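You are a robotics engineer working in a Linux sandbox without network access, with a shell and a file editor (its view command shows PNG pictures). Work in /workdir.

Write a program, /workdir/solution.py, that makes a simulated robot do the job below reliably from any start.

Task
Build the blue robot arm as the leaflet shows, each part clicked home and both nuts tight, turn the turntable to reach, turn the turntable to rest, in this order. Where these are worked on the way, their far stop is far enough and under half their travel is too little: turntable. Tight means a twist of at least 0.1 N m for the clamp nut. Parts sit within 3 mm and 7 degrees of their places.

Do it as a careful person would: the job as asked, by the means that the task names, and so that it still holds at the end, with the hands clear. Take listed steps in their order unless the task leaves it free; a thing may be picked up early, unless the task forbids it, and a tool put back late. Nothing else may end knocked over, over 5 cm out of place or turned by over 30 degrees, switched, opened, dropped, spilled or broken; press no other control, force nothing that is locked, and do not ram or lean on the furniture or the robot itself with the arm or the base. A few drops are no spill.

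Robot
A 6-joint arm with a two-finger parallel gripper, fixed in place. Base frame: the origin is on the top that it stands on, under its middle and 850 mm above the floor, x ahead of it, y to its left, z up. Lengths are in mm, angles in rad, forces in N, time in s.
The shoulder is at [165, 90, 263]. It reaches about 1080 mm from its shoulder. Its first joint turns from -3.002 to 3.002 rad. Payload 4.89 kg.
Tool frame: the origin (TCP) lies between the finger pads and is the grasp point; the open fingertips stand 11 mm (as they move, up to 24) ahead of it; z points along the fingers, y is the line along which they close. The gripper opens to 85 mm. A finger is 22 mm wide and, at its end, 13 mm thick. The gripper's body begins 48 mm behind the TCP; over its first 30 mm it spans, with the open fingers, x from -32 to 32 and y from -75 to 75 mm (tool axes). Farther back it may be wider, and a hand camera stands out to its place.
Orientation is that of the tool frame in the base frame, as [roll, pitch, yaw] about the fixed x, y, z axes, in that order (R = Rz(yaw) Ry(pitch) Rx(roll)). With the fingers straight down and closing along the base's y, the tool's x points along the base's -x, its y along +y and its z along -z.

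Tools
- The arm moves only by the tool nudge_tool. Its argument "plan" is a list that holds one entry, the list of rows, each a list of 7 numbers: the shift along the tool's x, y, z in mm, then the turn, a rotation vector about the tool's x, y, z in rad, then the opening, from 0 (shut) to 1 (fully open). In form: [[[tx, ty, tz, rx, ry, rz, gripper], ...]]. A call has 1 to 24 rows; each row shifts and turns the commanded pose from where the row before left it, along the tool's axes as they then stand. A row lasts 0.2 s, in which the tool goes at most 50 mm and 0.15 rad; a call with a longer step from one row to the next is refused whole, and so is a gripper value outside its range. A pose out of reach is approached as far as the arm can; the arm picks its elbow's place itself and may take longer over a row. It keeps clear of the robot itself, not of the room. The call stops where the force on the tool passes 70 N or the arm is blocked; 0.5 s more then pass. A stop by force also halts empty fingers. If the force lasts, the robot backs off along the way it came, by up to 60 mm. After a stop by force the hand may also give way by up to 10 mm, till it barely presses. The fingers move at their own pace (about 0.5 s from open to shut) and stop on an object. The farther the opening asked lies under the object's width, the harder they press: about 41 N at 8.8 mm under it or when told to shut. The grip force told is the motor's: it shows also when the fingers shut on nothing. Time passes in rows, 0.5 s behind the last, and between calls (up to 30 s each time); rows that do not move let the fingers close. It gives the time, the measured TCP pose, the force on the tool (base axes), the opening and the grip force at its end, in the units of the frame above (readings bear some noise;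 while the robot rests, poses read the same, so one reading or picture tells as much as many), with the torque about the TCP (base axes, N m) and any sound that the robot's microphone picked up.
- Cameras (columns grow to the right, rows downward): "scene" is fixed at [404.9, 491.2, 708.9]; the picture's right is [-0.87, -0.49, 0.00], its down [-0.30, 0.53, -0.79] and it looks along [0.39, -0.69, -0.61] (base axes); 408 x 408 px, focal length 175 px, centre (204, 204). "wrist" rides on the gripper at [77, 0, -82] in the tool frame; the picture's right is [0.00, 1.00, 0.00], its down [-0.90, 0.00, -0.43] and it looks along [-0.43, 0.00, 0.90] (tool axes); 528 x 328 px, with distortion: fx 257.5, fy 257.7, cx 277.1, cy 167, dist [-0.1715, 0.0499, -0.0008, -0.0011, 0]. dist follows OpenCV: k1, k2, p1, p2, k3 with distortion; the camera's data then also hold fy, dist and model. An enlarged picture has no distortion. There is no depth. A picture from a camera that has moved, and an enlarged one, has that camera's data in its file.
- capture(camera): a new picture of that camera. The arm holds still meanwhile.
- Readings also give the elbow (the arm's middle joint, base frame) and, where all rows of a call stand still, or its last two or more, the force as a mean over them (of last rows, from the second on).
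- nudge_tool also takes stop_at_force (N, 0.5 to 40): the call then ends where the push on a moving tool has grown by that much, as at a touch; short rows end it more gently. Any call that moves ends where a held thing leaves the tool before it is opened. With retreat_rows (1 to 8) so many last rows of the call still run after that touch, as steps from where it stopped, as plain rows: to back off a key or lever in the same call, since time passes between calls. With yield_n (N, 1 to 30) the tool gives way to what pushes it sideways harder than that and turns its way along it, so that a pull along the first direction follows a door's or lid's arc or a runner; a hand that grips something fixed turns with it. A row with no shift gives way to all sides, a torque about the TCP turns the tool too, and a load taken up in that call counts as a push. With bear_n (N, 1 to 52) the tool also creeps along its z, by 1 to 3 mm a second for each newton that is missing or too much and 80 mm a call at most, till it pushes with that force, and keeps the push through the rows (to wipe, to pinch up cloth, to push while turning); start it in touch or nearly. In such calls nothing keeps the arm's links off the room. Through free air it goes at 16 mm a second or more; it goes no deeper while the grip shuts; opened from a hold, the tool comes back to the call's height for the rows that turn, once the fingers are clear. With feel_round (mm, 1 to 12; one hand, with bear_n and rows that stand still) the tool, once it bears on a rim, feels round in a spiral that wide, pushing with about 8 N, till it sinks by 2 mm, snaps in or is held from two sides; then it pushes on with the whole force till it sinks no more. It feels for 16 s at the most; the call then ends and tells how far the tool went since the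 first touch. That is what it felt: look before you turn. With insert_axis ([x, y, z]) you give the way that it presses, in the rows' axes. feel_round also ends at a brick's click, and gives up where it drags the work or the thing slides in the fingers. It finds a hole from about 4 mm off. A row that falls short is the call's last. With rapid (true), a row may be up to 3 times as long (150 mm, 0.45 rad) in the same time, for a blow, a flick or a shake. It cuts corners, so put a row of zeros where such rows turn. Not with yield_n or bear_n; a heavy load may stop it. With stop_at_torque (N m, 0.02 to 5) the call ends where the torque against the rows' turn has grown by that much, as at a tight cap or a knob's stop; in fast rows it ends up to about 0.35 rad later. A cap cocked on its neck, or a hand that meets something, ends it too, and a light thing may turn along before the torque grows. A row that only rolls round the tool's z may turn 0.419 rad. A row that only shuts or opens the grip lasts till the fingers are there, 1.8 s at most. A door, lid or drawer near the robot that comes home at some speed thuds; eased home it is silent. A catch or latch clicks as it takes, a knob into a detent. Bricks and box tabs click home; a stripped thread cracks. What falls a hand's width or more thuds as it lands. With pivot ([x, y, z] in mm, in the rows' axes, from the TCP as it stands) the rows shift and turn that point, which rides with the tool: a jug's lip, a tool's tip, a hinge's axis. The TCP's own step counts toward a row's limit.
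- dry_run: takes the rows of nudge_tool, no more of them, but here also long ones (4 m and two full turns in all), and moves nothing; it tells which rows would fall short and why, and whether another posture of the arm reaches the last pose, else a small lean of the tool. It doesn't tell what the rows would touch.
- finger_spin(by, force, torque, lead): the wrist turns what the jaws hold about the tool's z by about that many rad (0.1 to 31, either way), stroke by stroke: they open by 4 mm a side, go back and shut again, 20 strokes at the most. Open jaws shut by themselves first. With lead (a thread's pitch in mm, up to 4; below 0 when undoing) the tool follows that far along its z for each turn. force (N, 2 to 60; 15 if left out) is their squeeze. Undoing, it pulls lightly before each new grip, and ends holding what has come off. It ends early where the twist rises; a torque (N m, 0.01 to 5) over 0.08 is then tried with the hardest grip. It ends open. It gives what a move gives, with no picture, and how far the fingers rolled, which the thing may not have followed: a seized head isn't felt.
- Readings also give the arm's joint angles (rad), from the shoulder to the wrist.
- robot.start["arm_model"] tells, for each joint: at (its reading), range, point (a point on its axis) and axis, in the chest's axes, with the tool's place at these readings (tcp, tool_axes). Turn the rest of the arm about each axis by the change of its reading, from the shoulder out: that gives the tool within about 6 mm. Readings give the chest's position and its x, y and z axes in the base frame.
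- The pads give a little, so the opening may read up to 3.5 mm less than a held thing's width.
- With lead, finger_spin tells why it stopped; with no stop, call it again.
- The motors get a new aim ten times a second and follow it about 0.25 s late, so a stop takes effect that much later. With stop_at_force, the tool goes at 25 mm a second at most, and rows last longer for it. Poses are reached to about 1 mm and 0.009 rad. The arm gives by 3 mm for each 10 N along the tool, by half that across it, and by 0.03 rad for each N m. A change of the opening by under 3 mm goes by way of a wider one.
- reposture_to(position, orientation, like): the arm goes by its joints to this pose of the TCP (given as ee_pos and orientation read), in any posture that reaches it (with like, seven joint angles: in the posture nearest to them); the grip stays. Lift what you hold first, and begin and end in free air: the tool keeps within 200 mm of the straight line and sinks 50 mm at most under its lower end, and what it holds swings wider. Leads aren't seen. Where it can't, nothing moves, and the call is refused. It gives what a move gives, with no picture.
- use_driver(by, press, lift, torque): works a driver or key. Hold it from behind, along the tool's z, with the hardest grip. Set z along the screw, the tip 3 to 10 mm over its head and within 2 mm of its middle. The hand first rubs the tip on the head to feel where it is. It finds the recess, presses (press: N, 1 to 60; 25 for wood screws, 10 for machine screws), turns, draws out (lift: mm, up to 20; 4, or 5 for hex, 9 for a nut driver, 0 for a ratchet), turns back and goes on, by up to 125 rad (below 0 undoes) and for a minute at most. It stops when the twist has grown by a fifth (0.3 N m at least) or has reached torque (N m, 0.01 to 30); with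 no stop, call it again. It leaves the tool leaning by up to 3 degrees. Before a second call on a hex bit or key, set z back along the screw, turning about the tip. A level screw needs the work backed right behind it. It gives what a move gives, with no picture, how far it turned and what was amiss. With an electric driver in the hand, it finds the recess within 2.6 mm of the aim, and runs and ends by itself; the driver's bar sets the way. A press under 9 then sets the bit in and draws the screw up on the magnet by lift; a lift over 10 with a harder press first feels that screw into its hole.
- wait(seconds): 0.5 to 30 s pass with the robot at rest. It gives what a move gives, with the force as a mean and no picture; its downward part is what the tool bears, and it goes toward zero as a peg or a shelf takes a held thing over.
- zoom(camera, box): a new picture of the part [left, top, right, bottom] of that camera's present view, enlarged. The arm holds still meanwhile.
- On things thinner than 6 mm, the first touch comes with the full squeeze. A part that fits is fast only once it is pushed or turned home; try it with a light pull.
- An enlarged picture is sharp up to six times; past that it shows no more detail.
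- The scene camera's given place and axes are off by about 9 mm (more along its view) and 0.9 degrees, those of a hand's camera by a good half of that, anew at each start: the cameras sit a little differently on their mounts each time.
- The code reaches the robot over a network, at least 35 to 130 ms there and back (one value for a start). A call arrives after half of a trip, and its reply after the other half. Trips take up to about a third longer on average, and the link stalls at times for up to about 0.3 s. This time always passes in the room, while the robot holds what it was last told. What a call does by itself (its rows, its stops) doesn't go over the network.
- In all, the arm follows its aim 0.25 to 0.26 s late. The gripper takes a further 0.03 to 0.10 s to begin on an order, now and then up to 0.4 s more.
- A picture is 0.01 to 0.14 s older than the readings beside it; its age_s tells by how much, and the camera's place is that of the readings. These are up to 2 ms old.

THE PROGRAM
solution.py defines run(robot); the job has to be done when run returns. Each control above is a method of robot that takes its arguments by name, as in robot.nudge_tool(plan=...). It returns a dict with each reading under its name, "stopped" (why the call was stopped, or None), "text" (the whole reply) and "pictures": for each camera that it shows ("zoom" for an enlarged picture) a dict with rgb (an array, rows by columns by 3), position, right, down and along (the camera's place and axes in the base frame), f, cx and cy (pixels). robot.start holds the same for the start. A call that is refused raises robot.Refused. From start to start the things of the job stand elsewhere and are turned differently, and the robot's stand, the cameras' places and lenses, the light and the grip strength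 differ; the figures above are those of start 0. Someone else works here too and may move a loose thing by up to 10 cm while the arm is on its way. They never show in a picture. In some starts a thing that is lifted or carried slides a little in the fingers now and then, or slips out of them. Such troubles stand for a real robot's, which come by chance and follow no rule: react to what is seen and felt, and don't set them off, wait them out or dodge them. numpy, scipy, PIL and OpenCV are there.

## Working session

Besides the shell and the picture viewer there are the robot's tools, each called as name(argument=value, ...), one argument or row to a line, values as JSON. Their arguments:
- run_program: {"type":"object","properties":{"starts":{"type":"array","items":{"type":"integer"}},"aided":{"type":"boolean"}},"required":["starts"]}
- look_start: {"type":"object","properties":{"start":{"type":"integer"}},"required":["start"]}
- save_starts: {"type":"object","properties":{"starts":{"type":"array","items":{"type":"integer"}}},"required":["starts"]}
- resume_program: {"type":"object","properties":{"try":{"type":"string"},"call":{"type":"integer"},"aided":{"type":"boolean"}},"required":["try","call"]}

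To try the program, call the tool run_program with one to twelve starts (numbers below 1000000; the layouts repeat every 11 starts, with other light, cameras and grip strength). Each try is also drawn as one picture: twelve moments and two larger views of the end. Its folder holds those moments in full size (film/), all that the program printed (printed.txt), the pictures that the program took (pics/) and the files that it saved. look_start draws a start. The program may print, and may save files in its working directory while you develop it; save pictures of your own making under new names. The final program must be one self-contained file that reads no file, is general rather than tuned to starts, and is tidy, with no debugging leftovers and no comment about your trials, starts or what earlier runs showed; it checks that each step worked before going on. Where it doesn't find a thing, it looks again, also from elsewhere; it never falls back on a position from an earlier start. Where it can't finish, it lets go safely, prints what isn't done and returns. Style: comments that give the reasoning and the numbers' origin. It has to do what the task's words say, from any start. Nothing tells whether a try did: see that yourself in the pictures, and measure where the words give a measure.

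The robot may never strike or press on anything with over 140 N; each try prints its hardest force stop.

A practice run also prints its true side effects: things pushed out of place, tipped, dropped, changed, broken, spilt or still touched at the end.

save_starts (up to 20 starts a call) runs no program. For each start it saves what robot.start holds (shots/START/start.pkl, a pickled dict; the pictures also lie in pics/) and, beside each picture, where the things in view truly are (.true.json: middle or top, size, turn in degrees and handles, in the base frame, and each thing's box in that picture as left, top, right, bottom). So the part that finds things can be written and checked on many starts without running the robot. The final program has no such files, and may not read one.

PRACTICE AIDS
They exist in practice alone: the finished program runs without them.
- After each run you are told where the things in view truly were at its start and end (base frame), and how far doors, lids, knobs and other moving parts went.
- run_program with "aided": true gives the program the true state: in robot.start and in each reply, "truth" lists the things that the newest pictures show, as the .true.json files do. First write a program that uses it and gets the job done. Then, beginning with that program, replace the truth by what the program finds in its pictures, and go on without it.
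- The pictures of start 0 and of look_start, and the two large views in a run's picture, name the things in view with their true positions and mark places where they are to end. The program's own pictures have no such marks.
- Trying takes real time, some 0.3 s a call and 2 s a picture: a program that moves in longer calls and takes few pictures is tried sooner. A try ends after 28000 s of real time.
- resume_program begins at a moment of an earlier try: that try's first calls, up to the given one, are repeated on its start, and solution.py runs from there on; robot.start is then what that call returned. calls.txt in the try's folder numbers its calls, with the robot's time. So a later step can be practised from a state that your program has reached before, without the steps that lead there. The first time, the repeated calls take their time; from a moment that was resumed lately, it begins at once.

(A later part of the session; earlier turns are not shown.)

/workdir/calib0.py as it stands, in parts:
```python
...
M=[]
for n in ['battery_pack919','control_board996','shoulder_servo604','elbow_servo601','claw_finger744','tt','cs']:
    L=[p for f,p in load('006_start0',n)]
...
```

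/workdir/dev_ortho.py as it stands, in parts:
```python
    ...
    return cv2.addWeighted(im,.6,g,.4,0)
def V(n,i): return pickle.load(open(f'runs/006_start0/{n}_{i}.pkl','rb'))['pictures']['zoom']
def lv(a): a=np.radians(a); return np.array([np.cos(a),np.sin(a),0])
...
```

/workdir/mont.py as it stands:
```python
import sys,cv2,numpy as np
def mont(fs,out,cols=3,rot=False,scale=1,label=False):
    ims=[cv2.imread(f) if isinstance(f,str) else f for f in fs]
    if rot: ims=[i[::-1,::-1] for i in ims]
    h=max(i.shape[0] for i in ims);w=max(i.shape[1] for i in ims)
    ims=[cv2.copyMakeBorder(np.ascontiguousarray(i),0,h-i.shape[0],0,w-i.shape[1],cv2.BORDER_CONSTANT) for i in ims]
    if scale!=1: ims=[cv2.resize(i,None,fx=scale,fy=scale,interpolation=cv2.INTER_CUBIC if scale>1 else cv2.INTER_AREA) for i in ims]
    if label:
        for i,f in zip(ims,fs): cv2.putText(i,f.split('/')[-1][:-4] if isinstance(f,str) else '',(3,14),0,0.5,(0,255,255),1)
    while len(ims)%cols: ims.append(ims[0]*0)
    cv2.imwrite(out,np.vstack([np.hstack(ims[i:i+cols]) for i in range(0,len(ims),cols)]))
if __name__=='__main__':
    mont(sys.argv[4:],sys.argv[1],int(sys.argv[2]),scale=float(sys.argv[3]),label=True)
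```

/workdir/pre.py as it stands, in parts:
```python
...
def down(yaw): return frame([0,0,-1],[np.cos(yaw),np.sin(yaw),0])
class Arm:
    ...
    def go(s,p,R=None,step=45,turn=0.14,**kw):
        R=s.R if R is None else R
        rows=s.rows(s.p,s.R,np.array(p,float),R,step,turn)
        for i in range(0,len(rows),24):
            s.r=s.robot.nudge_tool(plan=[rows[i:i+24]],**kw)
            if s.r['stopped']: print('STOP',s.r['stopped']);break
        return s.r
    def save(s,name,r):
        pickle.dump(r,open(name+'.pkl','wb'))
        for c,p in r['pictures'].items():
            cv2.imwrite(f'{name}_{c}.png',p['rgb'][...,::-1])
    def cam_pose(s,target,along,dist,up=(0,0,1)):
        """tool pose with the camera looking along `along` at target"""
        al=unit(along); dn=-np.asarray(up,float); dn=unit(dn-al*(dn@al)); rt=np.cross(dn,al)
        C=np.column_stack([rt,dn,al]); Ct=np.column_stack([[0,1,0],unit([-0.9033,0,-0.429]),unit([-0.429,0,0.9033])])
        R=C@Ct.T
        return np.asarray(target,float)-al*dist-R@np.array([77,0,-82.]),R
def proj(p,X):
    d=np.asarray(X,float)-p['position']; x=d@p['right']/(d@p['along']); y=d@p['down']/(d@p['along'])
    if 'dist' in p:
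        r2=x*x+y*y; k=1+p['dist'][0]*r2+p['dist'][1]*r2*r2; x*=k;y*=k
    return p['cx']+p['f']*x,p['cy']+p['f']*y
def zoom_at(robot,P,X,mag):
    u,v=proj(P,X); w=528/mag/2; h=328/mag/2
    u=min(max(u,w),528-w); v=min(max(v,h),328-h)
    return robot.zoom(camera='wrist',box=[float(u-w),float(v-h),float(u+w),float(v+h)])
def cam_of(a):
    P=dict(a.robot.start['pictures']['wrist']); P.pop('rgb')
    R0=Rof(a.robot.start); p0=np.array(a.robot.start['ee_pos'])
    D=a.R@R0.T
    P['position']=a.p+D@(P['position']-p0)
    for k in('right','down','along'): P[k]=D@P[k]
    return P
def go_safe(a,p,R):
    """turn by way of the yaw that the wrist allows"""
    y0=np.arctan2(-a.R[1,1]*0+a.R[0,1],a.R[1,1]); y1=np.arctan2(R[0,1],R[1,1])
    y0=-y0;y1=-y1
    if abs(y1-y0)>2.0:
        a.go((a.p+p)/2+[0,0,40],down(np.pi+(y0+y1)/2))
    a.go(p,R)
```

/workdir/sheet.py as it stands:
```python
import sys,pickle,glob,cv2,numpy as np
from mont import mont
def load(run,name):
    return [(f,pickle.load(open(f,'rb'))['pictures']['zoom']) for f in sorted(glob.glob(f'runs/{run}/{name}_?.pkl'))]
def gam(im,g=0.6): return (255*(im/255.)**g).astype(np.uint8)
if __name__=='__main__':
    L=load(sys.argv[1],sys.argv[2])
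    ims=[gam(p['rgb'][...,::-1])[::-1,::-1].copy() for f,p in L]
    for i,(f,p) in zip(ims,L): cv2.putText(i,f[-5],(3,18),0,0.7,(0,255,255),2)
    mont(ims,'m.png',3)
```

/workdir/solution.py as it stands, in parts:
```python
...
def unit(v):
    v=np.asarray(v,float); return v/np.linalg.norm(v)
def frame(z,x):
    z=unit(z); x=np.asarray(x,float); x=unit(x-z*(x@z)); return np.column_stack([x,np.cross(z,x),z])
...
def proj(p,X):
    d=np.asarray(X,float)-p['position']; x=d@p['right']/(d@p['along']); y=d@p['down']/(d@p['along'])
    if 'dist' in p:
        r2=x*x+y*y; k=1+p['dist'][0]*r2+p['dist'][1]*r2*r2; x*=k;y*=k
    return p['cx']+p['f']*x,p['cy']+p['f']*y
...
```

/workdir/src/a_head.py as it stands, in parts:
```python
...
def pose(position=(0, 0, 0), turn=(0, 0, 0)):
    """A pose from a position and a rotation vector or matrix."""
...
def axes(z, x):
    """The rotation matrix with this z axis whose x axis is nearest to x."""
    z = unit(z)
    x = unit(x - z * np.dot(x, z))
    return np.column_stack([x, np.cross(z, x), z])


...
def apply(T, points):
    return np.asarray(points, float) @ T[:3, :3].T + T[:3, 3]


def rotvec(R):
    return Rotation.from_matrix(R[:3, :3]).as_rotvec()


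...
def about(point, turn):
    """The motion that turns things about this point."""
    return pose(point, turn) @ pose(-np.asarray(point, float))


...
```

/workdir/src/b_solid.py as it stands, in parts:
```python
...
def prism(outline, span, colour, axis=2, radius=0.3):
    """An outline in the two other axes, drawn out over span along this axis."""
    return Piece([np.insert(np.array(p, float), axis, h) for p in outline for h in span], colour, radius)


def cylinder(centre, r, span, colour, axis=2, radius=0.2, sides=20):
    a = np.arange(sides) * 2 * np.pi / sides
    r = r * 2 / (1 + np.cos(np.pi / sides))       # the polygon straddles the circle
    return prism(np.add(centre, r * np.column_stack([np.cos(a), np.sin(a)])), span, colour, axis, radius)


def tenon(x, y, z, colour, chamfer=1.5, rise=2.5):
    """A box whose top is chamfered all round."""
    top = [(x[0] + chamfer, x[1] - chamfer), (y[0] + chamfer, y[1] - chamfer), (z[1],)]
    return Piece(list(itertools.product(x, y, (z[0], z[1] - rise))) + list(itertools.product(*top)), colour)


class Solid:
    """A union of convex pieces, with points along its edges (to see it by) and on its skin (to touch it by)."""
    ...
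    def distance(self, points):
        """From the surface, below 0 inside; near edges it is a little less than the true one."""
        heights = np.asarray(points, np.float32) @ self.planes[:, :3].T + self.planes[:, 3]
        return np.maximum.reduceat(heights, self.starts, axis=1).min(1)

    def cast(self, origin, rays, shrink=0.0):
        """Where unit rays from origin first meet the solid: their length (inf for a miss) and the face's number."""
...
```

View /workdir/m.png

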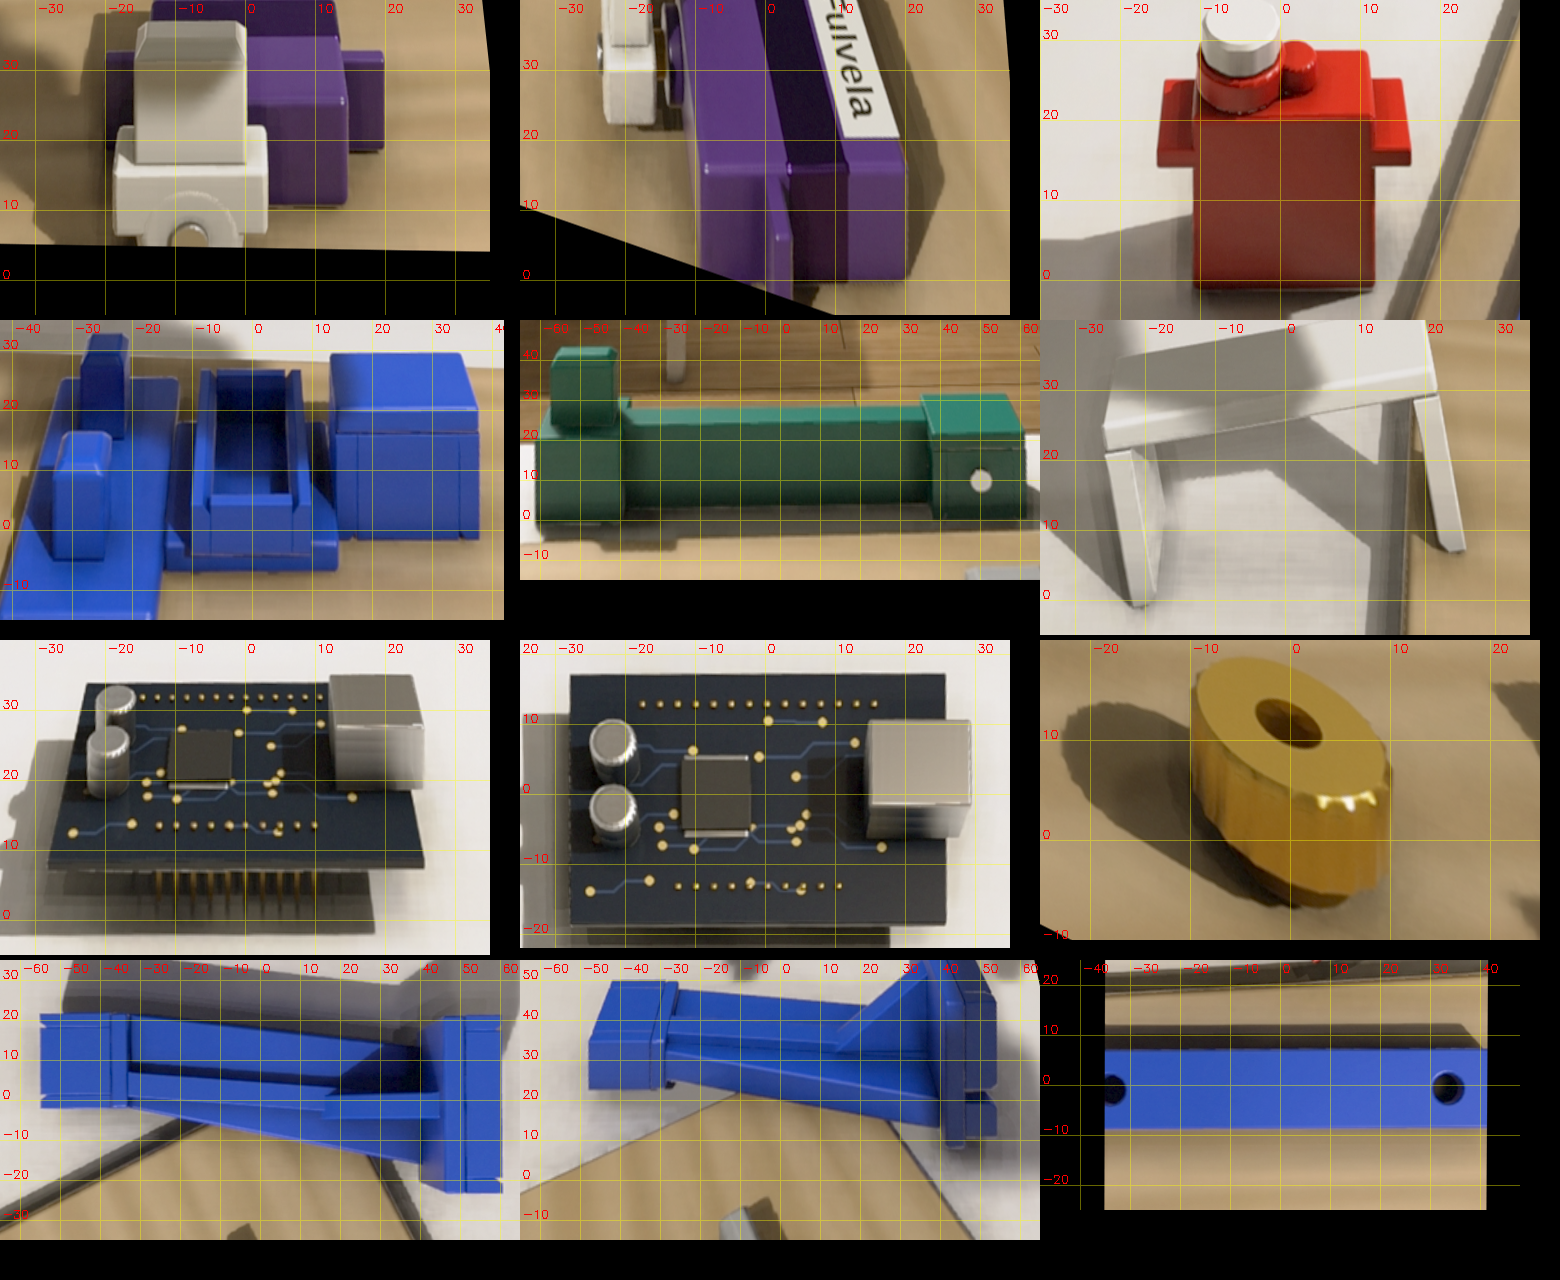

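```bash
cd /workdir; cat > src/c_vision.py <<'E'
# ---------------------------------------------------------------- pictures

COLOURS = ["blue", "green", "red", "purple", "orange", "brass", "black", "white", "grey", "wood", "hole", "hand"]

# Middle hue and its half width (degrees), then the saturations between which the colour becomes sure.
HUES = {"blue": (229, 17, 0.18, 0.5), "green": (163, 28, 0.15, 0.45), "red": (1, 11, 0.35, 0.65),
        "purple": (270, 22, 0.15, 0.45), "orange": (25, 12, 0.62, 0.85), "brass": (40, 11, 0.66, 0.85),
        "wood": (33, 14, 0.15, 0.3)}


def ramp(x, zero, one):
    return np.clip((x - zero) / (one - zero), 0, 1)


def colour_maps(rgb):
    """For each pixel of a white-balanced picture (the bench reads 1), how well it goes with each of COLOURS."""
    hue, saturation, value = cv2.split(cv2.cvtColor(rgb + np.float32(0.01), cv2.COLOR_RGB2HSV))
    maps = np.ones(rgb.shape[:2] + (len(COLOURS),), np.float32)
    for name, (middle, width, pale, strong) in HUES.items():
        off = np.abs((hue - middle + 180) % 360 - 180)
        maps[..., COLOURS.index(name)] = (ramp(off, 1.5 * width, 0.8 * width) * ramp(saturation, pale, strong)
                                          * ramp(value, 0.02, 0.05))
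    plain = ramp(saturation, 0.5, 0.3)
    maps[..., COLOURS.index("black")] = np.maximum(ramp(value, 0.3, 0.12), 0.3 * plain)
    maps[..., COLOURS.index("white")] = plain * ramp(value, 0.08, 0.25)
    maps[..., COLOURS.index("grey")] = np.maximum(plain, 0.3)
    return maps


class View:
    """An enlarged picture (these have no distortion) with its camera's pose."""

    def __init__(self, picture, mount, white, frame=np.eye(4)):
        self.rgb = picture["rgb"].astype(np.float32) / np.asarray(white, np.float32)
        self.f = picture["f"]
        self.centre = np.array([picture["cx"], picture["cy"]]) - 0.5      # a pixel's middle is at its number
        told = pose(picture["position"], axes(picture["along"], np.asarray(picture["right"], float)))
        self.told = inv(frame) @ told
        self.mount = mount
        self.hand = None              # (solid, pose) of the fingers, which hide a part of the picture
        self.levels = {}

    @property
    def camera(self):
        return self.told @ self.mount

    def project(self, points):
        local = apply(inv(self.camera), points)
        return self.centre + self.f * local[..., :2] / local[..., 2:], local[..., 2]

    def rays(self, pixels):
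        flat = (np.asarray(pixels, float) - self.centre) / self.f
        return unit(np.concatenate([flat, np.ones_like(flat[..., :1])], -1)) @ self.camera[:3, :3].T

    def on_plane(self, pixels, z):
        rays, origin = self.rays(pixels), self.camera[:3, 3]
        return origin + rays * (z - origin[2]) / rays[..., 2:]

    def inside(self, pixels, margin=0):
        return np.all((pixels >= margin) & (pixels <= np.array(self.rgb.shape[1::-1]) - 1 - margin), axis=-1)

    def scale(self, point):
        """Pixels for each mm at this point."""
        return self.f / self.project(point)[1]

    def blurred(self, step):
        """Tones and colour maps, smoothed for reading at every step-th pixel."""
        if step not in self.levels:
            soft = cv2.GaussianBlur(self.rgb, (0, 0), 0.7 * step)
            self.levels[step] = np.sqrt(soft + np.float32(0.02)), colour_maps(soft)
        return self.levels[step]


def sample(image, pixels):
    pixels = pixels.astype(np.float32)
    return cv2.remap(image, pixels[..., 0], pixels[..., 1], cv2.INTER_LINEAR, borderMode=cv2.BORDER_REPLICATE)


def lookup(maps, pixels, channel):
    u = np.clip(np.rint(pixels[..., 0]).astype(int), 0, maps.shape[1] - 1)
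    v = np.clip(np.rint(pixels[..., 1]).astype(int), 0, maps.shape[0] - 1)
    return maps[v, u, channel]


# ---------------------------------------------------------------- fitting solids to pictures

def hidden(points, origin, blockers):
    """Which of these points lie behind one of the (solid, pose) pairs, seen from origin."""
    mask = np.zeros(len(points), bool)
    rays, far = unit(points - origin), np.linalg.norm(points - origin, axis=1)
    for solid, T in blockers:
        middle = apply(T, solid.centre) - origin
        near = np.flatnonzero(~mask & ((rays @ middle) ** 2 >= middle @ middle - solid.reach ** 2))
        if len(near):
            mask[near] = solid.cast(apply(inv(T), origin), rays[near] @ T[:3, :3])[0] < far[near] - 1.5
    return mask


def outline(solid, origin, most=500, aside=0.5):
    """The edge points of a solid that show from origin, all in the solid's own frame.

    Returns their numbers, places, the directions across them and the colours on their two sides
    (-1 where the background shows).
    """
    e = solid.edges
    look = unit(e[:, :3] - origin)
    facing1, facing2 = (look * e[:, 6:9]).sum(1) < 0, (look * e[:, 9:12]).sum(1) < 0
    bend = (e[:, 6:9] * e[:, 9:12]).sum(1)
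    rim = facing1 != facing2
    end_on = np.abs((look * e[:, 3:6]).sum(1)) > 0.95
    index = np.flatnonzero((rim | (facing1 & (bend < 0.9))) & ~end_on)
    if len(index) > most:
        index = index[np.linspace(0, len(index) - 1, most).astype(int)]
    e, look, rim, bend = e[index], look[index], rim[index], bend[index]
    outward = e[:, 6:9] + e[:, 9:12]
    across = unit(np.cross(e[:, 3:6], look))
    across *= np.where((across * outward).sum(1) < 0, -1, 1)[:, None]
    # A rounded edge shows where the sight line grazes it, or, seen from the front, at its crest.
    points = e[:, :3] + e[:, 12:13] * (np.where(rim[:, None], across, unit(outward)) - outward / (1 + bend[:, None]))
    far = np.linalg.norm(e[:, :3] - origin, axis=1)
    free = solid.cast(origin, look, shrink=0.05)[0] > far - 0.3
    index, points, across, far, corner = index[free], points[free], across[free], far[free], e[free, :3]
    colours, normals = [], []
    for sign in (-1, 1):
        length, face = solid.cast(origin, unit(corner + sign * aside * across - origin))
        colours.append(np.where(np.isfinite(length), solid.colours[solid.owner[face]], -1))
        normals.append(solid.planes[face, :3])
    shows = (colours[0] != colours[1]) | ((colours[0] >= 0) & ((normals[0] * normals[1]).sum(1) < 0.9))
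    return index[shows], points[shows], across[shows], np.column_stack(colours)[shows]


class Edges:
    """A solid's edge points in one view, each with the likeliest picture edges found across it."""

    def __init__(self, solid, T, view, reach, blockers, most):
        origin = view.camera[:3, 3]
        index, points, across, colours = outline(solid, apply(inv(T), origin), most)
        world = apply(T, points)
        pixels, depth = view.project(world)
        keep = view.inside(pixels, 3) & (depth > 20)
        keep[keep] = ~hidden(world[keep], origin, list(blockers) + ([view.hand] if view.hand else []))
        self.view, self.index, self.points, self.colours = view, index[keep], points[keep], colours[keep]
        pixels, world = pixels[keep], world[keep]
        along = unit(view.project(world + 0.1 * solid.edges[self.index, 3:6] @ T[:3, :3].T)[0] - pixels)
        normal = along[:, ::-1] * [1, -1]
        side = view.project(world + 0.1 * across[keep] @ T[:3, :3].T)[0] - pixels
        self.normal = normal * np.where((normal * side).sum(1) < 0, -1, 1)[:, None]
        self.scale = view.scale(apply(T, solid.centre))
        self.found = self.worth = np.zeros((0, 4))
        if len(pixels):
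            self.search(pixels, along, reach)

    def search(self, pixels, along, reach):
        step = int(np.clip(2 ** np.floor(np.log2(reach * self.scale / 8)), 1, 4))
        half = int(reach * self.scale / step) + 4
        tones, maps = self.view.blurred(step)
        line = pixels[:, None] + step * np.arange(-half, half + 1)[:, None] * self.normal[:, None]
        profile = sum(sample(tones, line + k * step * along[:, None]) for k in (-2, 0, 2)) / 3
        slope = np.linalg.norm(profile[:, 2:] - profile[:, :-2], axis=2)
        before, here, after = slope[:, :-2], slope[:, 1:-1], slope[:, 2:]
        worth = np.where((here >= before) & (here > after), here ** 2 / (here ** 2 + 0.035 ** 2), 0)
        # The colours on both sides have to be the solid's; a background is anything but the same colour.
        inner, outer = self.colours[:, :1], self.colours[:, 1:]
        own = np.where(inner < 0, outer, inner)
        distinct = own <= COLOURS.index("black")
        for colour, beside in ((inner, line[:, :-4]), (outer, line[:, 4:])):
            match = lookup(maps, beside, np.where(colour < 0, own, colour))
            worth = worth * np.where(colour >= 0, 0.1 + 0.9 * match, 1 - 0.75 * distinct * match)
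        worth = worth * self.view.inside(line[:, 2:-2], 1)
        best = np.argsort(-worth, axis=1)[:, :4]
        before, here, after, self.worth = (np.take_along_axis(a, best, 1) for a in (before, here, after, worth))
        fraction = np.clip(0.5 * (after - before) / np.maximum(2 * here - before - after, 1e-6), -0.5, 0.5)
        self.found = (pixels * self.normal).sum(1)[:, None] + step * (best + 2 - half + fraction)

    def misses(self, T):
        """From each edge point to its candidates, in mm at the solid's distance."""
        return (self.found - (self.view.project(apply(T, self.points))[0] * self.normal).sum(1)[:, None]) / self.scale

    def pulls(self, T, spread):
        """For each point: its expected miss, its weight, and how a shift of the point would change the miss."""
        miss = self.misses(T)
        spread = np.hypot(spread, 0.6 / self.scale)
        chance = self.worth * np.exp(-0.5 * (miss / spread) ** 2)
        total = chance.sum(1)
        camera = self.view.camera
        local = apply(inv(camera), apply(T, self.points))
        lever = np.column_stack([self.normal, -(self.normal * local[:, :2]).sum(1) / local[:, 2]])
        lever *= self.view.f / self.scale / local[:, 2:]
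        weight = total / (total + 0.15) / spread ** 2
        return (chance * miss).sum(1) / (total + 1e-9), weight, lever @ camera[:3, :3].T

    def support(self, T):
        """For each point, from 0 to 1: whether the picture has a fitting edge right there."""
        spread = np.hypot(0.3, 0.8 / self.scale)
        return (self.worth * np.exp(-0.5 * (self.misses(T) / spread) ** 2)).max(1, initial=0)


def twisted(T, twist, point):
    return pose(twist[:3]) @ about(point, twist[3:]) @ T


def fit(solid, T, views, reaches=(4, 2, 1), blockers=(), loose=(20, 20, 20, 1, 1, 1), prior=None, most=400):
    """Moves a solid till its edges lie on the pictures' edges. Returns its pose and the share of edges borne out.

    loose tells how far the pose may be from the prior (at first the given pose): mm along and rad about the axes.
    """
    prior = T if prior is None else prior
    stiffness = np.diag(1 / np.square(loose))
    for reach in reaches:
        found = [Edges(solid, T, view, reach, blockers, most) for view in views]
        for spread in reach * np.array([0.5, 0.5, 0.35, 0.35, 0.25, 0.25, 0.18, 0.18]):
            middle = apply(T, solid.centre)
            off = np.r_[apply(prior, solid.centre) - middle, rotvec(prior @ inv(T))]
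            A, b = stiffness.copy(), stiffness @ off
            for edges in found:
                miss, weight, lever = edges.pulls(T, spread)
                J = np.hstack([lever, np.cross(apply(T, edges.points) - middle, lever)])
                weight = 0.2 * weight      # neighbouring points err alike: five of them count as one
                A += J.T @ (J * weight[:, None])
                b += J.T @ (weight * miss)
            T = twisted(T, np.linalg.solve(A, b), middle)
    support = np.concatenate([edges.support(T) for edges in found])
    return T, support.sum() / max(len(support), 40)


E
cat > dev_models.py <<'E'
from lib import *
def horn(v,x,y,z):
    # shaft at x,z ; y = middle of the horn's thickness
    w,t=v('tenw',7.8),v('tent',2.8); zs=z+v('hsh',9.5)
    return [tenon((x-w,x+w),(y-t,y+t),(zs,zs+v('tenh',16)),'white',v('cham',1.5),v('rise',3)),
      box((x-v('hw',11),x+v('hw')),(y-v('ht',4),y+v('ht')),(z+v('hb',0),zs),'white',.7),
      cylinder((x,z),v('hr',7),(y-v('ht'),y+v('ht')),'white',1)]
def servo(v,c,w,d,h,lug,ly,sx,hy,lab):
    w,d,h=v('w',w),v('d',d),v('h',h)
    return [box((-w,w),(-d,d),(0,h),c,.7),box((-v('lug',lug),v('lug')),(v('ly0',ly[0]),v('ly1',ly[1])),(v('lz0',.5),v('lz1',h-.5)),c,.4),
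     box((-v('lw',lab[0]),v('lw')),(v('l0',lab[1]),v('l1',lab[2])),(h-1,h+.05),'white',0),
     cylinder((v('sx',sx),h/2),v('br',5.5),(-d-2,-d),c,1)]+horn(v,v('sx'),v('hy',hy),h/2)
def shoulder(v): return servo(v,'black',20,18,20,27,(-10,-7.5),-9,-27,(15,9,16))
def elbow(v): return servo(v,'purple',15.5,14.5,16,22.5,(-6,-3.5),-6.5,-23,(12,6.5,14))
def battery(v): return [box((-v('x',26),v('x')),(-v('y',15),v('y')),(0,v('z',22)),'orange',1.5),box((v('b0',20),v('b1',22)),(-v('y')-.1,v('y')+.1),(-.1,v('z')+.1),'black',1.5)]
def board(v):
    z=v('z1',9)
    return [box((-v('x',27),v('x')),(-v('y',18),v('y')),(v('z0',7.4),z),'black',0),box((v('u0',15),v('u1',29)),(-v('uy',6),v('uy')),(z,20),'grey',.4),
      cylinder((v('cx',-21),v('cy',4.7)),v('cr',3.1),(z,v('cz',16)),'grey'),cylinder((v('cx'),-v('cy')),v('cr'),(z,v('cz')),'grey')]
def bar(v): return [box((-v('x',43),v('x')),(-v('y',8),v('y')),(0,v('z',8)),'blue')]+[cylinder((s*v('hx',34),0),v('hr',3.2),(-.05,v('z')+.05),'hole',radius=0) for s in(-1,1)]
def nut(v): return [cylinder((0,0),v('r',8.3),(v('z0',4),13),'brass',radius=.4),cylinder((0,0),v('c',5),(v('zb',0),v('z0')),'brass'),cylinder((0,0),v('h',2.7),(-.05,13.05),'hole',radius=0)]
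def clip(v):
    x,y=v('x',24),v('y',7);
    return [box((-x,x),(-y,y),(v('z0',22.5),26.5),'white',.5)]+[box((s*v('xi',20.5),s*v('xo',24)),(-y,y),(v('zb',0),v('z0')),'white',.3) for s in(-1,1)]
def forearm(v):
    L=-v('L',100);w,t=v('tenw',7.8),v('tent',2.8)
    return [box((-v('sx',11.5),v('sx')),(-v('sy',6.5),v('sy')),(0,v('sz',22)),'green',.5),box((L,0),(-v('by',3),v('by')),(v('b0',1),v('b1',21)),'green',.5),
      box((L-v('ex',11),L+v('ex')),(-v('ey',6.5),v('ey')),(v('e0',0),v('ez',22)),'green',.7),tenon((L-w,L+w),(-t,t),(v('ez'),v('tz',38.5)),'green',1.5,3)]
def plate(v):
    px,py,pz=v('px',-25.5),v('py',12),v('pz',10)
    ox,oy,ix,iy=v('ox',9.3),v('oy',14.5),v('ix',6.4),v('iy',11.7);h=v('h',4)
    return [box((-v('sx',11.5),v('sx')),(-v('sy',6.5),v('sy')),(0,v('sz',22)),'blue',.5),box((v('n0',-40),v('n1',-11.5)),(-v('ny',13),v('ny')),(0,h),'blue',.7),
     box((v('f0',-64),v('f1',-40)),(-v('fy',25),v('fy')),(0,h),'blue',1)]+\
     [box((px+s*ix,px+s*ox),(-oy,oy),(h,v('wz',14)),'blue') for s in(-1,1)]+[box((px-ix,px+ix),(s*iy,s*oy),(h,v('wz')),'blue') for s in(-1,1)]+\
     [tenon((v('gx',-53)-v('gw',4),v('gx')+v('gw')),(s*py-v('gw'),s*py+v('gw')),(h,v('gz',20)),'blue',1.5,2) for s in(-1,1)]
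def clawservo(v):
    x,y,z=v('x',6),v('y',11.3),v('z',22)
    return [box((-x,x),(-y,y),(0,z),'red',.6),box((-x,x),(-v('ly',16),v('ly')),(v('l0',15),v('l1',17.5)),'red',.4),cylinder((0,v('cy',-5.5)),v('cr',5.7),(z,v('cz',26)),'red',radius=.5),
      cylinder((0,v('cy')),v('wr',5),(v('cz'),v('wz',30)),'white',radius=.5),cylinder((0,v('sy',1.5)),v('sr',2.5),(z,v('sz',25)),'red',radius=.6)]
def finger(v,c='green',m=1):
    o,i,h=v('o',7.5),v('i',4.3),v('h',12);z0,z1=v('z0',0),v('z1',10)
    f=lambda L:[(x,m*y) for x,y in L]
    return [box((s*i,s*o),(-o,o),(0,h),c) for s in(-1,1)]+[box((-i,i),(s*i,s*o),(0,h),c) for s in(-1,1)]+[
     prism(f([(-7,v('a1',0)),(-7,v('a2',-7.5)),(v('a3x',-30),v('a3y',-17.5)),(v('a4x',-33),v('a4y',-10))]),(z0,z1),c,radius=.5),
     prism(f([(v('b1x',-29),v('b1y',-13)),(v('b2x',-33),v('b2y',-18)),(v('b3x',-58),v('b3y',-3)),(v('b3x'),v('b4y',4)),(v('b5x',-50),v('b4y'))]),(z0,z1),c,radius=.5),
     box((v('p0',-58),v('p1',-50)),(m*v('b4y'),m*v('p2',4.8)),(.5,z1-.5),'black',0),
     box((-5,5),(m*o,m*v('ty',10)),(0,v('tz',5)),c)]
def upper(v):
    tx,tz=v('tx',-9),v('tz',97); y0,y1=v('ty0',-1),v('ty1',31);w=v('tw',21.5);t1=v('t1',101);top=v('top',109);wi=v('wi',16);
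    return [box((-v('sx',11.5),v('sx')),(-v('sy',6.5),v('sy')),(0,v('sz',22)),'blue',.5),
     prism([(-v('c0',11),v('sz')),(v('c0'),v('sz')),(v('c1',6),tz),(v('c2',-28),tz)],(v('cy0',-4),v('cy1',2)),'blue',1),
     prism([(v('r0',-3),v('sz')),(v('r1',3),v('sz')),(v('r2',-6),tz),(v('r3',-12),tz)],(v('cy1'),v('ry',7)),'blue',1),
     prism([(v('ry'),v('g0',70)),(v('ry'),tz),(v('g1',26),tz)],(v('gx0',-12),v('gx1',-7)),'blue',0),
     box((tx-w,tx+w),(y0,y1),(tz,t1),'blue',.6),box((tx-w,tx+w),(v('by',27),y1),(t1,top),'blue')]+\
     [box((tx+s*wi,tx+s*w),(v('w0',9),v('by')),(t1,top),'blue') for s in(-1,1)]+[box((tx+s*wi,tx+s*w),(v('q0',0),v('q1',5)),(t1,top),'blue') for s in(-1,1)]
def table(v):
    z=v('z',68);i,o=v('i',20.5),v('o',24);t=v('t',77)
    return [cylinder((0,0),v('r',47),(v('zb',63),z),'blue',sides=48),box((-o,o),(v('b0',27),v('b1',30.5)),(z,t),'blue',.8)]+\
      [box((s*i,s*o),(v('w0',2),v('b0')),(z,t),'blue',.8) for s in(-1,1)]+[box((s*i,s*o),(v('q0',-10),v('q1',-2.5)),(z,t),'blue',.8) for s in(-1,1)]+\
      [cylinder((s*v('sx',34),v('sy',16)),v('pr',6.3),(z,v('pz',88)),'blue',radius=.6) for s in(-1,1)]+[cylinder((s*v('sx'),v('sy')),v('sr',2.4),(v('pz'),v('sz',103)),'grey',radius=.6,sides=12) for s in(-1,1)]+\
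      [prism([(v('a0',-46.5),0),(v('a1',-38.5),v('a2',4.5)),(v('a1'),-v('a2'))],(z-1,z+.05),'white',radius=0)]
def base(v):
    hx,hy=v('hx',98),v('hy',32);ix,iy,ox,oy=v('ix',26.5),v('iy',15.5),v('ox',29.5),v('oy',18.7);h=v('h',16.5);z=v('z',8)
    cx,cy=v('cx',96),v('cy',-24);cz=v('cz',9.6)
    P=[box((v('x0',-100),v('x1',132)),(-v('y',66),v('y')),(0,z),'white',1),cylinder((0,0),v('r',44),(z,62),'white',sides=32)]+\
      [box((hx+s*ix,hx+s*ox),(hy-oy,hy+oy),(z,h),'white',.6) for s in(-1,1)]+[box((hx-ix,hx+ix),(hy+s*iy,hy+s*oy),(z,h),'white',.6) for s in(-1,1)]+\
      [cylinder((hx+s*v('dx',12),hy),v('dr',3),(z-1,z+.1),'brass',radius=0) for s in(-1,1)]+\
      [box((cx-v('cw',28),cx+v('cw')),(cy-v('cd',20),cy+v('cd')),(z,cz),'black',.3)]
    for s,L in((1,v('l1',19)),(-1,v('l2',14))):
        y=cy+s*v('ry',13); P.append(box((cx+v('rx',0)-L,cx+v('rx')+L),(y-v('rw',2.3),y+v('rw')),(cz,v('rz',18)),'black',.3))
    return P
E
cat > mk.sh <<'E'
#!/bin/bash
# lib.py = all modules; solution.py = lib + given main
cd /workdir; cat src/*.py > lib.py
if [ -n "$1" ]; then cat lib.py "$@" > solution.py; else cp lib.py solution.py; fi
E
chmod +x mk.sh; ./mk.sh
cat > dev_fit.py <<'E'
import sys,pickle,glob
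from dev_models import *
from sheet import load,gam
from mont import mont
class Par:
    def __init__(s,d=None): s.d=dict(d or {}); s.used=[]
    def __call__(s,n,x=None):
        if n not in s.used: s.used.append(n)
        return s.d.setdefault(n,x)
def draw(view,items,blockers=(),scale=1,flip=True):
    im=gam(np.clip(view.rgb[...,::-1]*215,0,255))
    im=cv2.resize(im,None,fx=scale,fy=scale,interpolation=cv2.INTER_CUBIC)
    for solid,T in items:
        e=Edges(solid,T,view,1,blockers,1500)
        if not len(e.points): continue
        for p,s in zip(view.project(apply(T,e.points))[0],e.support(T)):
            cv2.circle(im,tuple(int(k) for k in ((p+.5)*scale-.5)*16),int(16*1.0),(0,255,255) if s>.3 else (255,0,255),-1,cv2.LINE_AA,4)
    return im[::-1,::-1].copy() if flip else im
def joint(objs,mount,free_mount=True,reaches=(2,1.5,1,1),stiff=1.5):
    """objs: dicts fn,par,T,views"""
    for reach in reaches:
        pre=[]
        for o in objs:
            for v in o['views']: v.mount=mount
            P=o['par'];pieces=o['fn'](P);S=Solid(pieces);o['S']=S
            names=[n for n in P.used if n not in o.get('fixed',())]
            def pts(pcs):
                C=np.vstack([p.corners for p in pcs]);st=np.cumsum([0]+[len(p.corners) for p in pcs]);k,i,j=(S.edges[:,c].astype(int) for c in(13,14,15));t=S.edges[:,16:17]
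                return C[st[k]+i]*(1-t)+C[st[k]+j]*t
            p0=pts(pieces);D=[]
            for n in names:
                Q=Par(P.d);Q.d[n]+=.01;D.append((pts(o['fn'](Q))-p0)/.01)
            D=np.array(D).reshape(-1,len(p0),3)
            E=[Edges(S,o['T'],v,reach,o.get('blockers',lambda:())(),700) for v in o['views']]
            pre.append((names,D,E));o.setdefault('d0',dict(P.d))
        for spread in reach*np.array([.5,.35,.25,.18,.18]):
            N=6+sum(6+len(p[0]) for p in pre);A=np.zeros((N,N));b=np.zeros(N);k=6
            A[:6,:6]=np.eye(6)*(1e-6 if free_mount else 1e14)
            for o,(names,D,E) in zip(objs,pre):
                n=6+len(names);ix=np.r_[0:6,k:k+n];T=o['T'];mid=apply(T,o['S'].centre)
                A[k:k+6,k:k+6]+=np.eye(6)*1e-4
                for q,nm in enumerate(names):
                    A[k+6+q,k+6+q]+=1/stiff**2;b[k+6+q]+=(o['d0'][nm]-o['par'].d[nm])/stiff**2
                for e in E:
                    if not len(e.points): continue
                    miss,w,lev=e.pulls(T,spread);W=apply(T,e.points);C=e.view.camera;lc=lev@C[:3,:3];pc=apply(inv(C),W)
                    J=np.hstack([-lc,-np.cross(pc,lc),lev,np.cross(W-mid,lev),np.einsum('pnk,nk->np',D[:,e.index],lev@T[:3,:3])]);w=w*.2
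                    A[np.ix_(ix,ix)]+=J.T@(J*w[:,None]);b[ix]+=J.T@(w*miss)
                k+=n
            x=np.linalg.solve(A,b);k=6
            mount=mount@pose(x[:3],x[3:6])
            for o,(names,D,E) in zip(objs,pre):
                for v in o['views']: v.mount=mount
                o['T']=twisted(o['T'],x[k:k+6],apply(o['T'],o['S'].centre));dx=x[k+6:k+6+len(names)]
                for nm,d in zip(names,dx): o['par'].d[nm]+=d
                for e in E: e.points=e.points+np.einsum('p,pnk->nk',dx,D[:,e.index])
                k+=6+len(names)
    for o,(names,D,E) in zip(objs,pre):
        o['S']=Solid(o['fn'](o['par']));o['sup']=np.concatenate([e.support(o['T']) for e in E]).mean()
    return mount
def rep(o):
    T=o['T'];print(o['name'],'sup %.2f'%o['sup'],'at',T[:3,3].round(2),'rpy',Rotation.from_matrix(T[:3,:3]).as_euler('xyz',degrees=True).round(2),' '.join('%s=%.2f'%kv for kv in o['par'].d.items()))
E
cat > dev_fit1.py <<'E'
from dev_fit import *
mount=pose([0.5373,2.7607,-2.9891],[-.0021,.0113,.0078])
W=(215,205,190)
spec=[('table',table,['tt'],(869,204.6,0),0,0,('z',)),('base',base,['bh','cs'],(869,204.6,0),0,0,('z','x0','hy')),('battery',battery,['battery_pack919'],(919,-79,19),81,1,()),('board',board,['control_board996'],(996,20,14),-62,1,()),
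('bar',bar,['clamp_bar700'],(700,71,12),-3,1,()),('nut',nut,['clamp_nut541'],(541,5,15),0,1,()),('elbow',elbow,['elbow_servo601'],(601,-9,26),-5,1,()),('shoulder',shoulder,['shoulder_servo604'],(604,106,24),-144,1,()),
('clip',clip,['servo_clip467'],(467,-48,17),9,1,()),('forearm',forearm,['forearm661'],(661,-100,20),179,1,()),('plate',plate,['claw_plate812'],(812,56,19),3,1,()),('clawservo',clawservo,['claw_servo707'],(707,113,15),-156,1,()),
('finger',finger,['claw_finger744'],(744,-17,14),-4,1,()),('upper',upper,['upper_arm486'],(486,73,25),153,1,())]
objs=[]
for name,fn,src,c,yaw,cen,fixed in spec:
    P=Par();S=Solid(fn(P));views=[View(p,mount,W) for s in src for f,p in load('006_start0',s)]
    R0=pose(turn=Z*np.radians(yaw));best=None
    tilts={'upper':[X*np.pi/2],'clip':[Y*.17,-Y*.17],'shoulder':[X*.24,-X*.24,Y*.24,-Y*.24]}.get(name,[Z*0])
    for t in tilts:
        T=pose(c)@R0@pose(turn=t)@pose(-S.centre*cen)
        T,s=fit(S,T,views,(6,4,2))
        if best is None or s>best[1]: best=T,s
    objs.append(dict(name=name,fn=fn,par=P,T=best[0],views=views,fixed=fixed))
objs[1]['blockers']=lambda:[(objs[0]['S'],objs[0]['T'])]
mount=joint(objs,mount,False,(3,2.5,2))
mount=joint(objs,mount,True,(2,1.5,1,1,1))
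print(mount[:3,3],rotvec(mount))
for o in objs: rep(o)
pickle.dump((mount,{o['name']:(o['par'].d,o['T']) for o in objs}),open('fit1.pkl','wb'))
for o in objs:
    mont([draw(v,[(o['S'],o['T'])]) for v in o['views']],f'ov_{o["name"]}.png',3)
E
time python3 dev_fit1.py
```

```text
[ 0.59707966  1.96502872 -2.69526601] [-0.00481223  0.01104817  0.00954892]
table sup 0.70 at [8.6841e+02 2.0476e+02 5.2000e-01] rpy [0.15 0.12 0.15] z=68.00 i=20.19 o=24.12 t=78.37 r=47.70 zb=62.49 b0=28.27 b1=31.11 w0=1.05 q0=-10.90 q1=-2.31 sx=33.97 sy=16.16 pr=6.45 pz=88.02 sr=2.56 sz=102.45 a0=-47.60 a1=-37.85 a2=5.18
base sup 0.53 at [869.17 204.51   1.26] rpy [-0.03  0.16 -0.02] hx=97.40 hy=32.00 ix=27.00 iy=16.26 ox=27.32 oy=18.89 h=17.94 z=8.00 cx=97.24 cy=-22.24 cz=9.53 x0=-100.00 x1=130.97 y=65.85 r=47.36 dx=12.06 dr=2.74 cw=28.74 cd=20.15 l1=19.13 l2=14.01 ry=13.12 rx=0.21 rw=1.95 rz=18.95
battery sup 0.47 at [918.36 -79.22   7.91] rpy [ 0.54 -0.53 80.99] x=25.79 y=14.78 z=21.47 b0=19.48 b1=21.94
board sup 0.57 at [ 9.9522e+02  2.0940e+01 -4.9000e-01] rpy [  0.09  -0.1  -62.01] z1=9.76 x=26.97 y=17.83 z0=9.16 u0=15.12 u1=28.83 uy=5.93 cx=-20.05 cy=4.51 cr=3.20 cz=16.76
bar sup 0.86 at [699.55  70.75   7.93] rpy [ 1.05  0.08 -2.86] x=42.87 y=7.93 z=7.65 hx=34.00 hr=3.13
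nut sup 0.53 at [540.51   4.73   7.69] rpy [ 0.3  -0.24 18.16] r=8.58 z0=3.99 c=5.42 zb=1.29 h=2.93
elbow sup 0.61 at [601.44  -3.33   7.81] rpy [-0.13  0.08 -4.79] w=15.64 d=14.77 h=17.10 lug=22.81 ly0=-6.17 ly1=-3.84 lz0=1.14 lz1=15.91 lw=12.08 l0=6.45 l1=14.68 sx=-7.94 br=5.78 hy=-24.24 tenw=8.01 tent=3.04 hsh=9.01 tenh=17.32 cham=1.33 rise=2.14 hw=10.96 ht=3.93 hb=0.04 hr=6.82
shoulder sup 0.59 at [606.99  95.91   6.43] rpy [  11.94   -8.75 -143.99] w=19.67 d=18.31 h=20.47 lug=26.81 ly0=-9.86 ly1=-7.58 lz0=1.59 lz1=19.17 lw=15.13 l0=9.67 l1=17.97 sx=-10.04 br=4.06 hy=-27.83 tenw=8.06 tent=3.11 hsh=11.25 tenh=14.67 cham=-0.03 rise=3.02 hw=11.12 ht=3.67 hb=0.53 hr=8.71
clip sup 0.79 at [468.88 -47.97   3.83] rpy [ 0.57 -9.67  8.83] x=24.05 y=6.92 z0=22.57 xi=20.51 xo=24.25 zb=0.70
forearm sup 0.60 at [ 6.1103e+02 -1.0042e+02 -3.0000e-01] rpy [-3.1000e-01 -1.7000e-01  1.7969e+02] L=100.91 tenw=8.02 tent=2.93 sx=11.88 sy=6.82 sz=21.94 by=2.86 b0=0.50 b1=21.94 ex=10.76 ey=6.86 e0=0.65 ez=21.84 tz=39.41
plate sup 0.70 at [837.45  56.71   7.53] rpy [0.13 0.46 3.1 ] px=-26.06 py=12.00 pz=10.00 ox=9.53 oy=14.98 ix=7.57 iy=13.08 h=4.52 sx=11.97 sy=6.95 sz=21.84 n0=-39.62 n1=-12.02 ny=12.81 f0=-63.66 f1=-40.23 fy=24.79 wz=12.86 gx=-53.04 gw=3.99 gz=19.96
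clawservo sup 0.78 at [ 7.0684e+02  1.1253e+02 -5.0000e-02] rpy [-7.000e-02  2.000e-02 -1.558e+02] x=5.94 y=11.33 z=21.30 ly=15.95 l0=15.25 l1=17.68 cy=-5.53 cr=5.09 cz=26.04 wr=5.16 wz=29.37 sy=1.39 sr=2.85 sz=25.04
finger sup 0.49 at [768.55 -14.23   7.88] rpy [ 0.39 -0.14 -3.77] o=7.91 i=4.20 h=11.87 z0=-0.03 z1=10.13 a1=2.79 a2=-7.60 a3x=-29.99 a3y=-18.15 a4x=-33.10 a4y=-10.23 b1x=-30.68 b1y=-14.87 b2x=-32.68 b2y=-17.88 b3x=-57.99 b3y=-3.34 b4y=4.70 b5x=-50.27 p0=-57.82 p1=-49.30 p2=5.84 ty=8.43 tz=5.13
upper sup 0.68 at [452.26  28.74  11.77] rpy [ 8.9820e+01 -8.0000e-02  1.5308e+02] tx=-11.46 tz=96.08 ty0=-3.82 ty1=32.32 tw=19.89 t1=101.44 top=109.03 wi=16.49 sx=11.90 sy=6.96 sz=21.95 c0=11.87 c1=3.31 c2=-26.59 cy0=-4.04 cy1=4.02 r0=-0.46 r1=0.72 r2=-4.85 r3=-11.66 ry=5.10 g0=69.80 g1=27.71 gx0=-14.66 gx1=-8.63 by=27.59 w0=9.79 q0=-1.08 q1=7.05
real	0m56.339s
user	0m54.114s
sys	0m5.525s
```

```bash
cd /workdir; cat > pick.py <<'E'
import sys,cv2
from mont import mont
ims=[]
for s in sys.argv[1:]:
    n,ix=s.split(':');im=cv2.imread(f'ov_{n}.png')
    for i in ix:
        i=int(i);ims.append(im[i//3*328:i//3*328+328,i%3*528:i%3*528+528])
mont(ims,'m.png',3)
E
python3 pick.py table:46 base:3 upper:237 finger:45 shoulder:4 plate:25 board:4
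```

```text
(no output)
```

View /workdir/m.png

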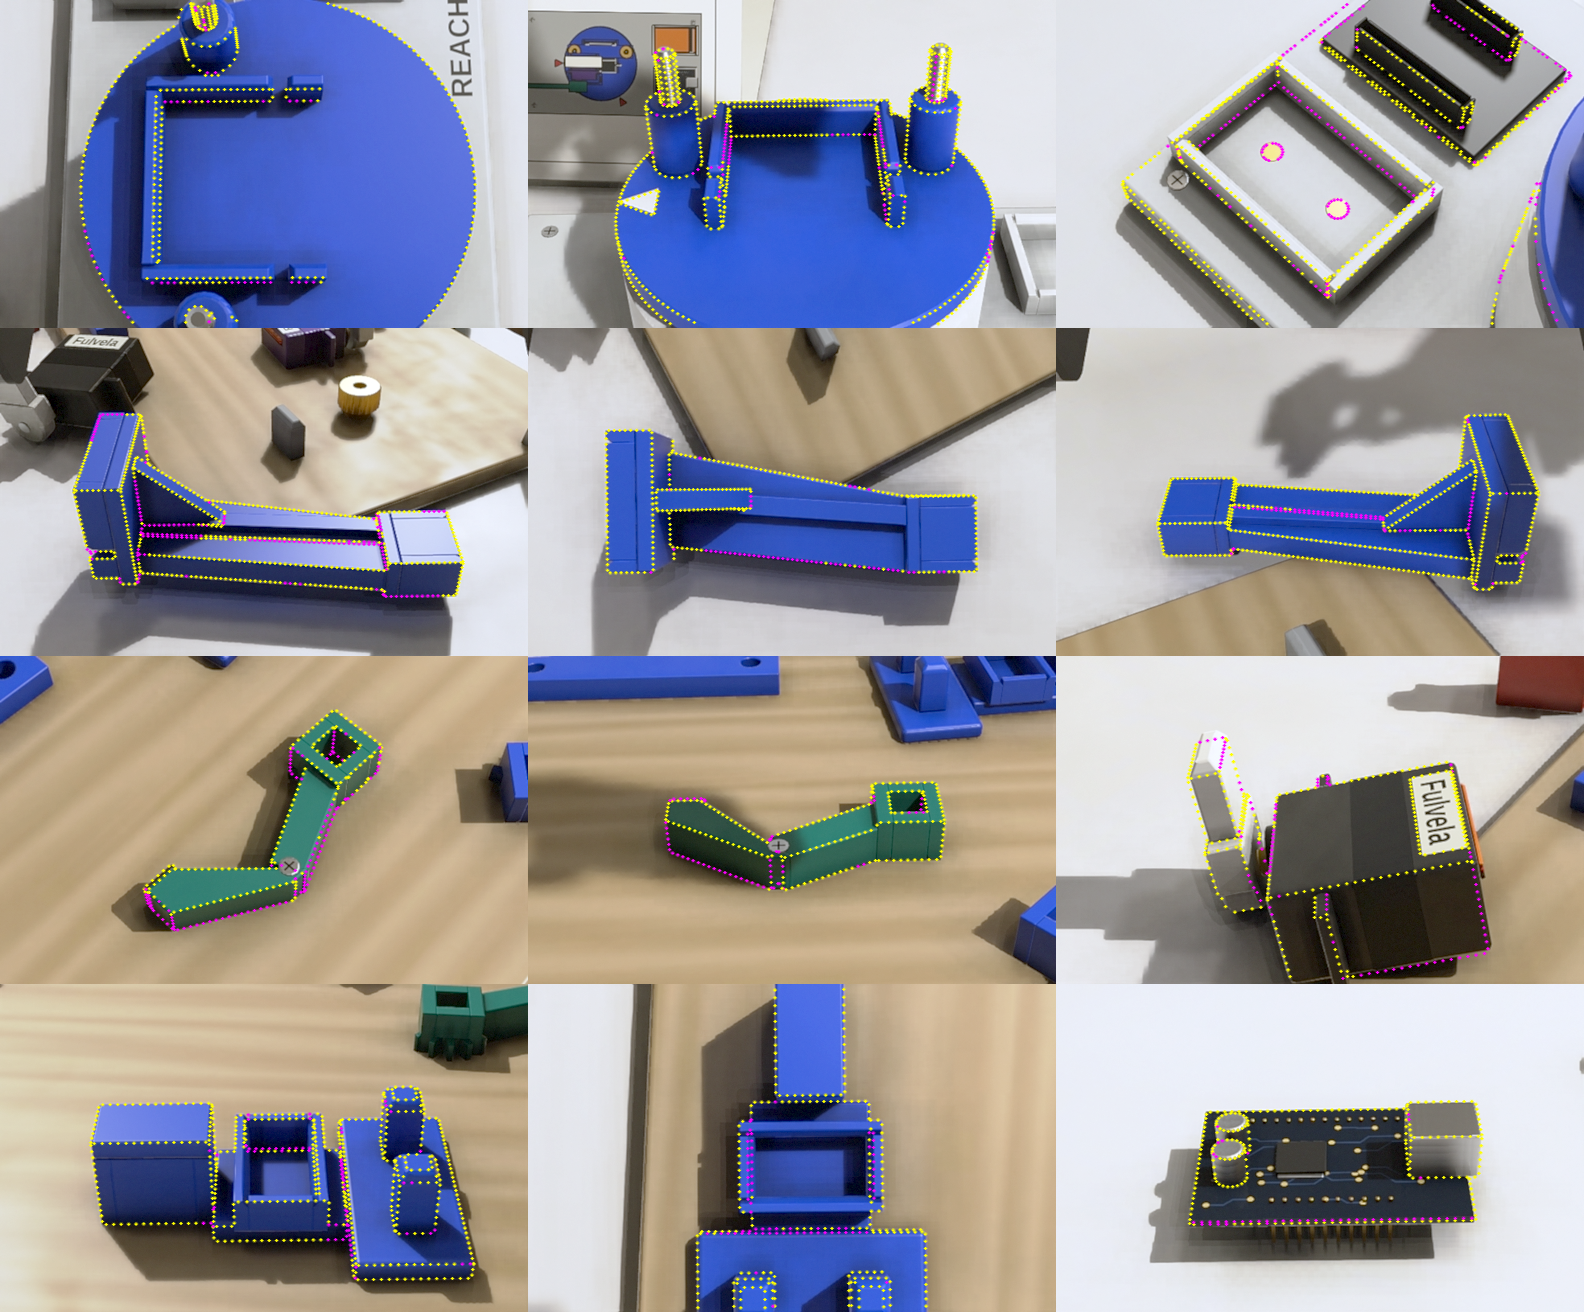

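```bash
cd /workdir
cat > e1.py <<'E'
def run(robot):
    a=Arm(robot)
    S=robot.start['pictures']['scene']
    def sz(name):
        u,v=proj(S,a.p-a.R[:,2]*40)
        r=robot.zoom(camera='scene',box=[u-42,v-42,u+42,v+42]); a.save(name,r)
    c=np.array([500,250,480.])
    al=unit(c-S['position'])
    R=frame([0,0,-1],-al)
    a.go([520,180,420],down(np.radians(110)))
    for g in(1,.5,.2,0):
        a.g=g; a.r=robot.nudge_tool(plan=[[[0,0,0,0,0,0,g]]]); print(g,a.r['width'],a.r['time'],a.r['ee_pos'],a.r['grasp_force'])
        sz(f'gs{int(g*10)}')
        r=robot.zoom(camera='wrist',box=[0,0,528,328]); a.save(f'gw{int(g*10)}',r)
    a.g=.5
    a.go([520,180,420],down(np.radians(200))); sz('gt')
    p=a.p
    for i in range(4):
        a.r=robot.nudge_tool(plan=[[[0,0,0,0,0,0,.5]]*2]); print(a.r['ee_pos'],a.r['orientation'],a.r['time'])
    for i in range(4):
        a.r=robot.nudge_tool(plan=[[[0,0,1,0,0,0,.5]]]); print(a.r['ee_pos'],a.r['orientation'],a.r['time'])
    print(a.r['text'])
    a.g=1
    k=0
    for az,el in[(-120,60),(-60,55),(0,70),(0,50),(45,55),(90,50),(90,85),(130,60)]:
        az=np.radians(az);el=np.radians(el); h=np.array([np.cos(az),np.sin(az),0])
        al=h*np.cos(el)+np.array([0,0,-np.sin(el)]); c=np.array([895,205,30.])
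        p,R=a.cam_pose(c,al,290,up=-(h*np.sin(el)+np.array([0,0,np.cos(el)])))
        go_safe(a,p,R); print(a.p-p)
        r=zoom_at(robot,cam_of(a),c,2.1); a.save(f'base_{k}',r); k+=1
    c=np.array([642,400,133.]); ex=np.array([np.cos(-.06),np.sin(-.06),0]); ey=unit(np.cross([0,0,1],ex)*0.72+np.array([0,0,1]))
    n=np.cross(ex,ey); q=c+ex*138-ey*112
    p,R=a.cam_pose(q,-n,230,up=(0,0,-1)); go_safe(a,p,R)
    a.save('above',zoom_at(robot,cam_of(a),q,4.2))
    q=c+ex*0-ey*0
    p,R=a.cam_pose(q,-n,200,up=(0,0,-1)); go_safe(a,p,R)
    a.save('step8',zoom_at(robot,cam_of(a),q-ey*10,4))
E
cat pre.py e1.py > solution.py
```

```text
(no output)
```

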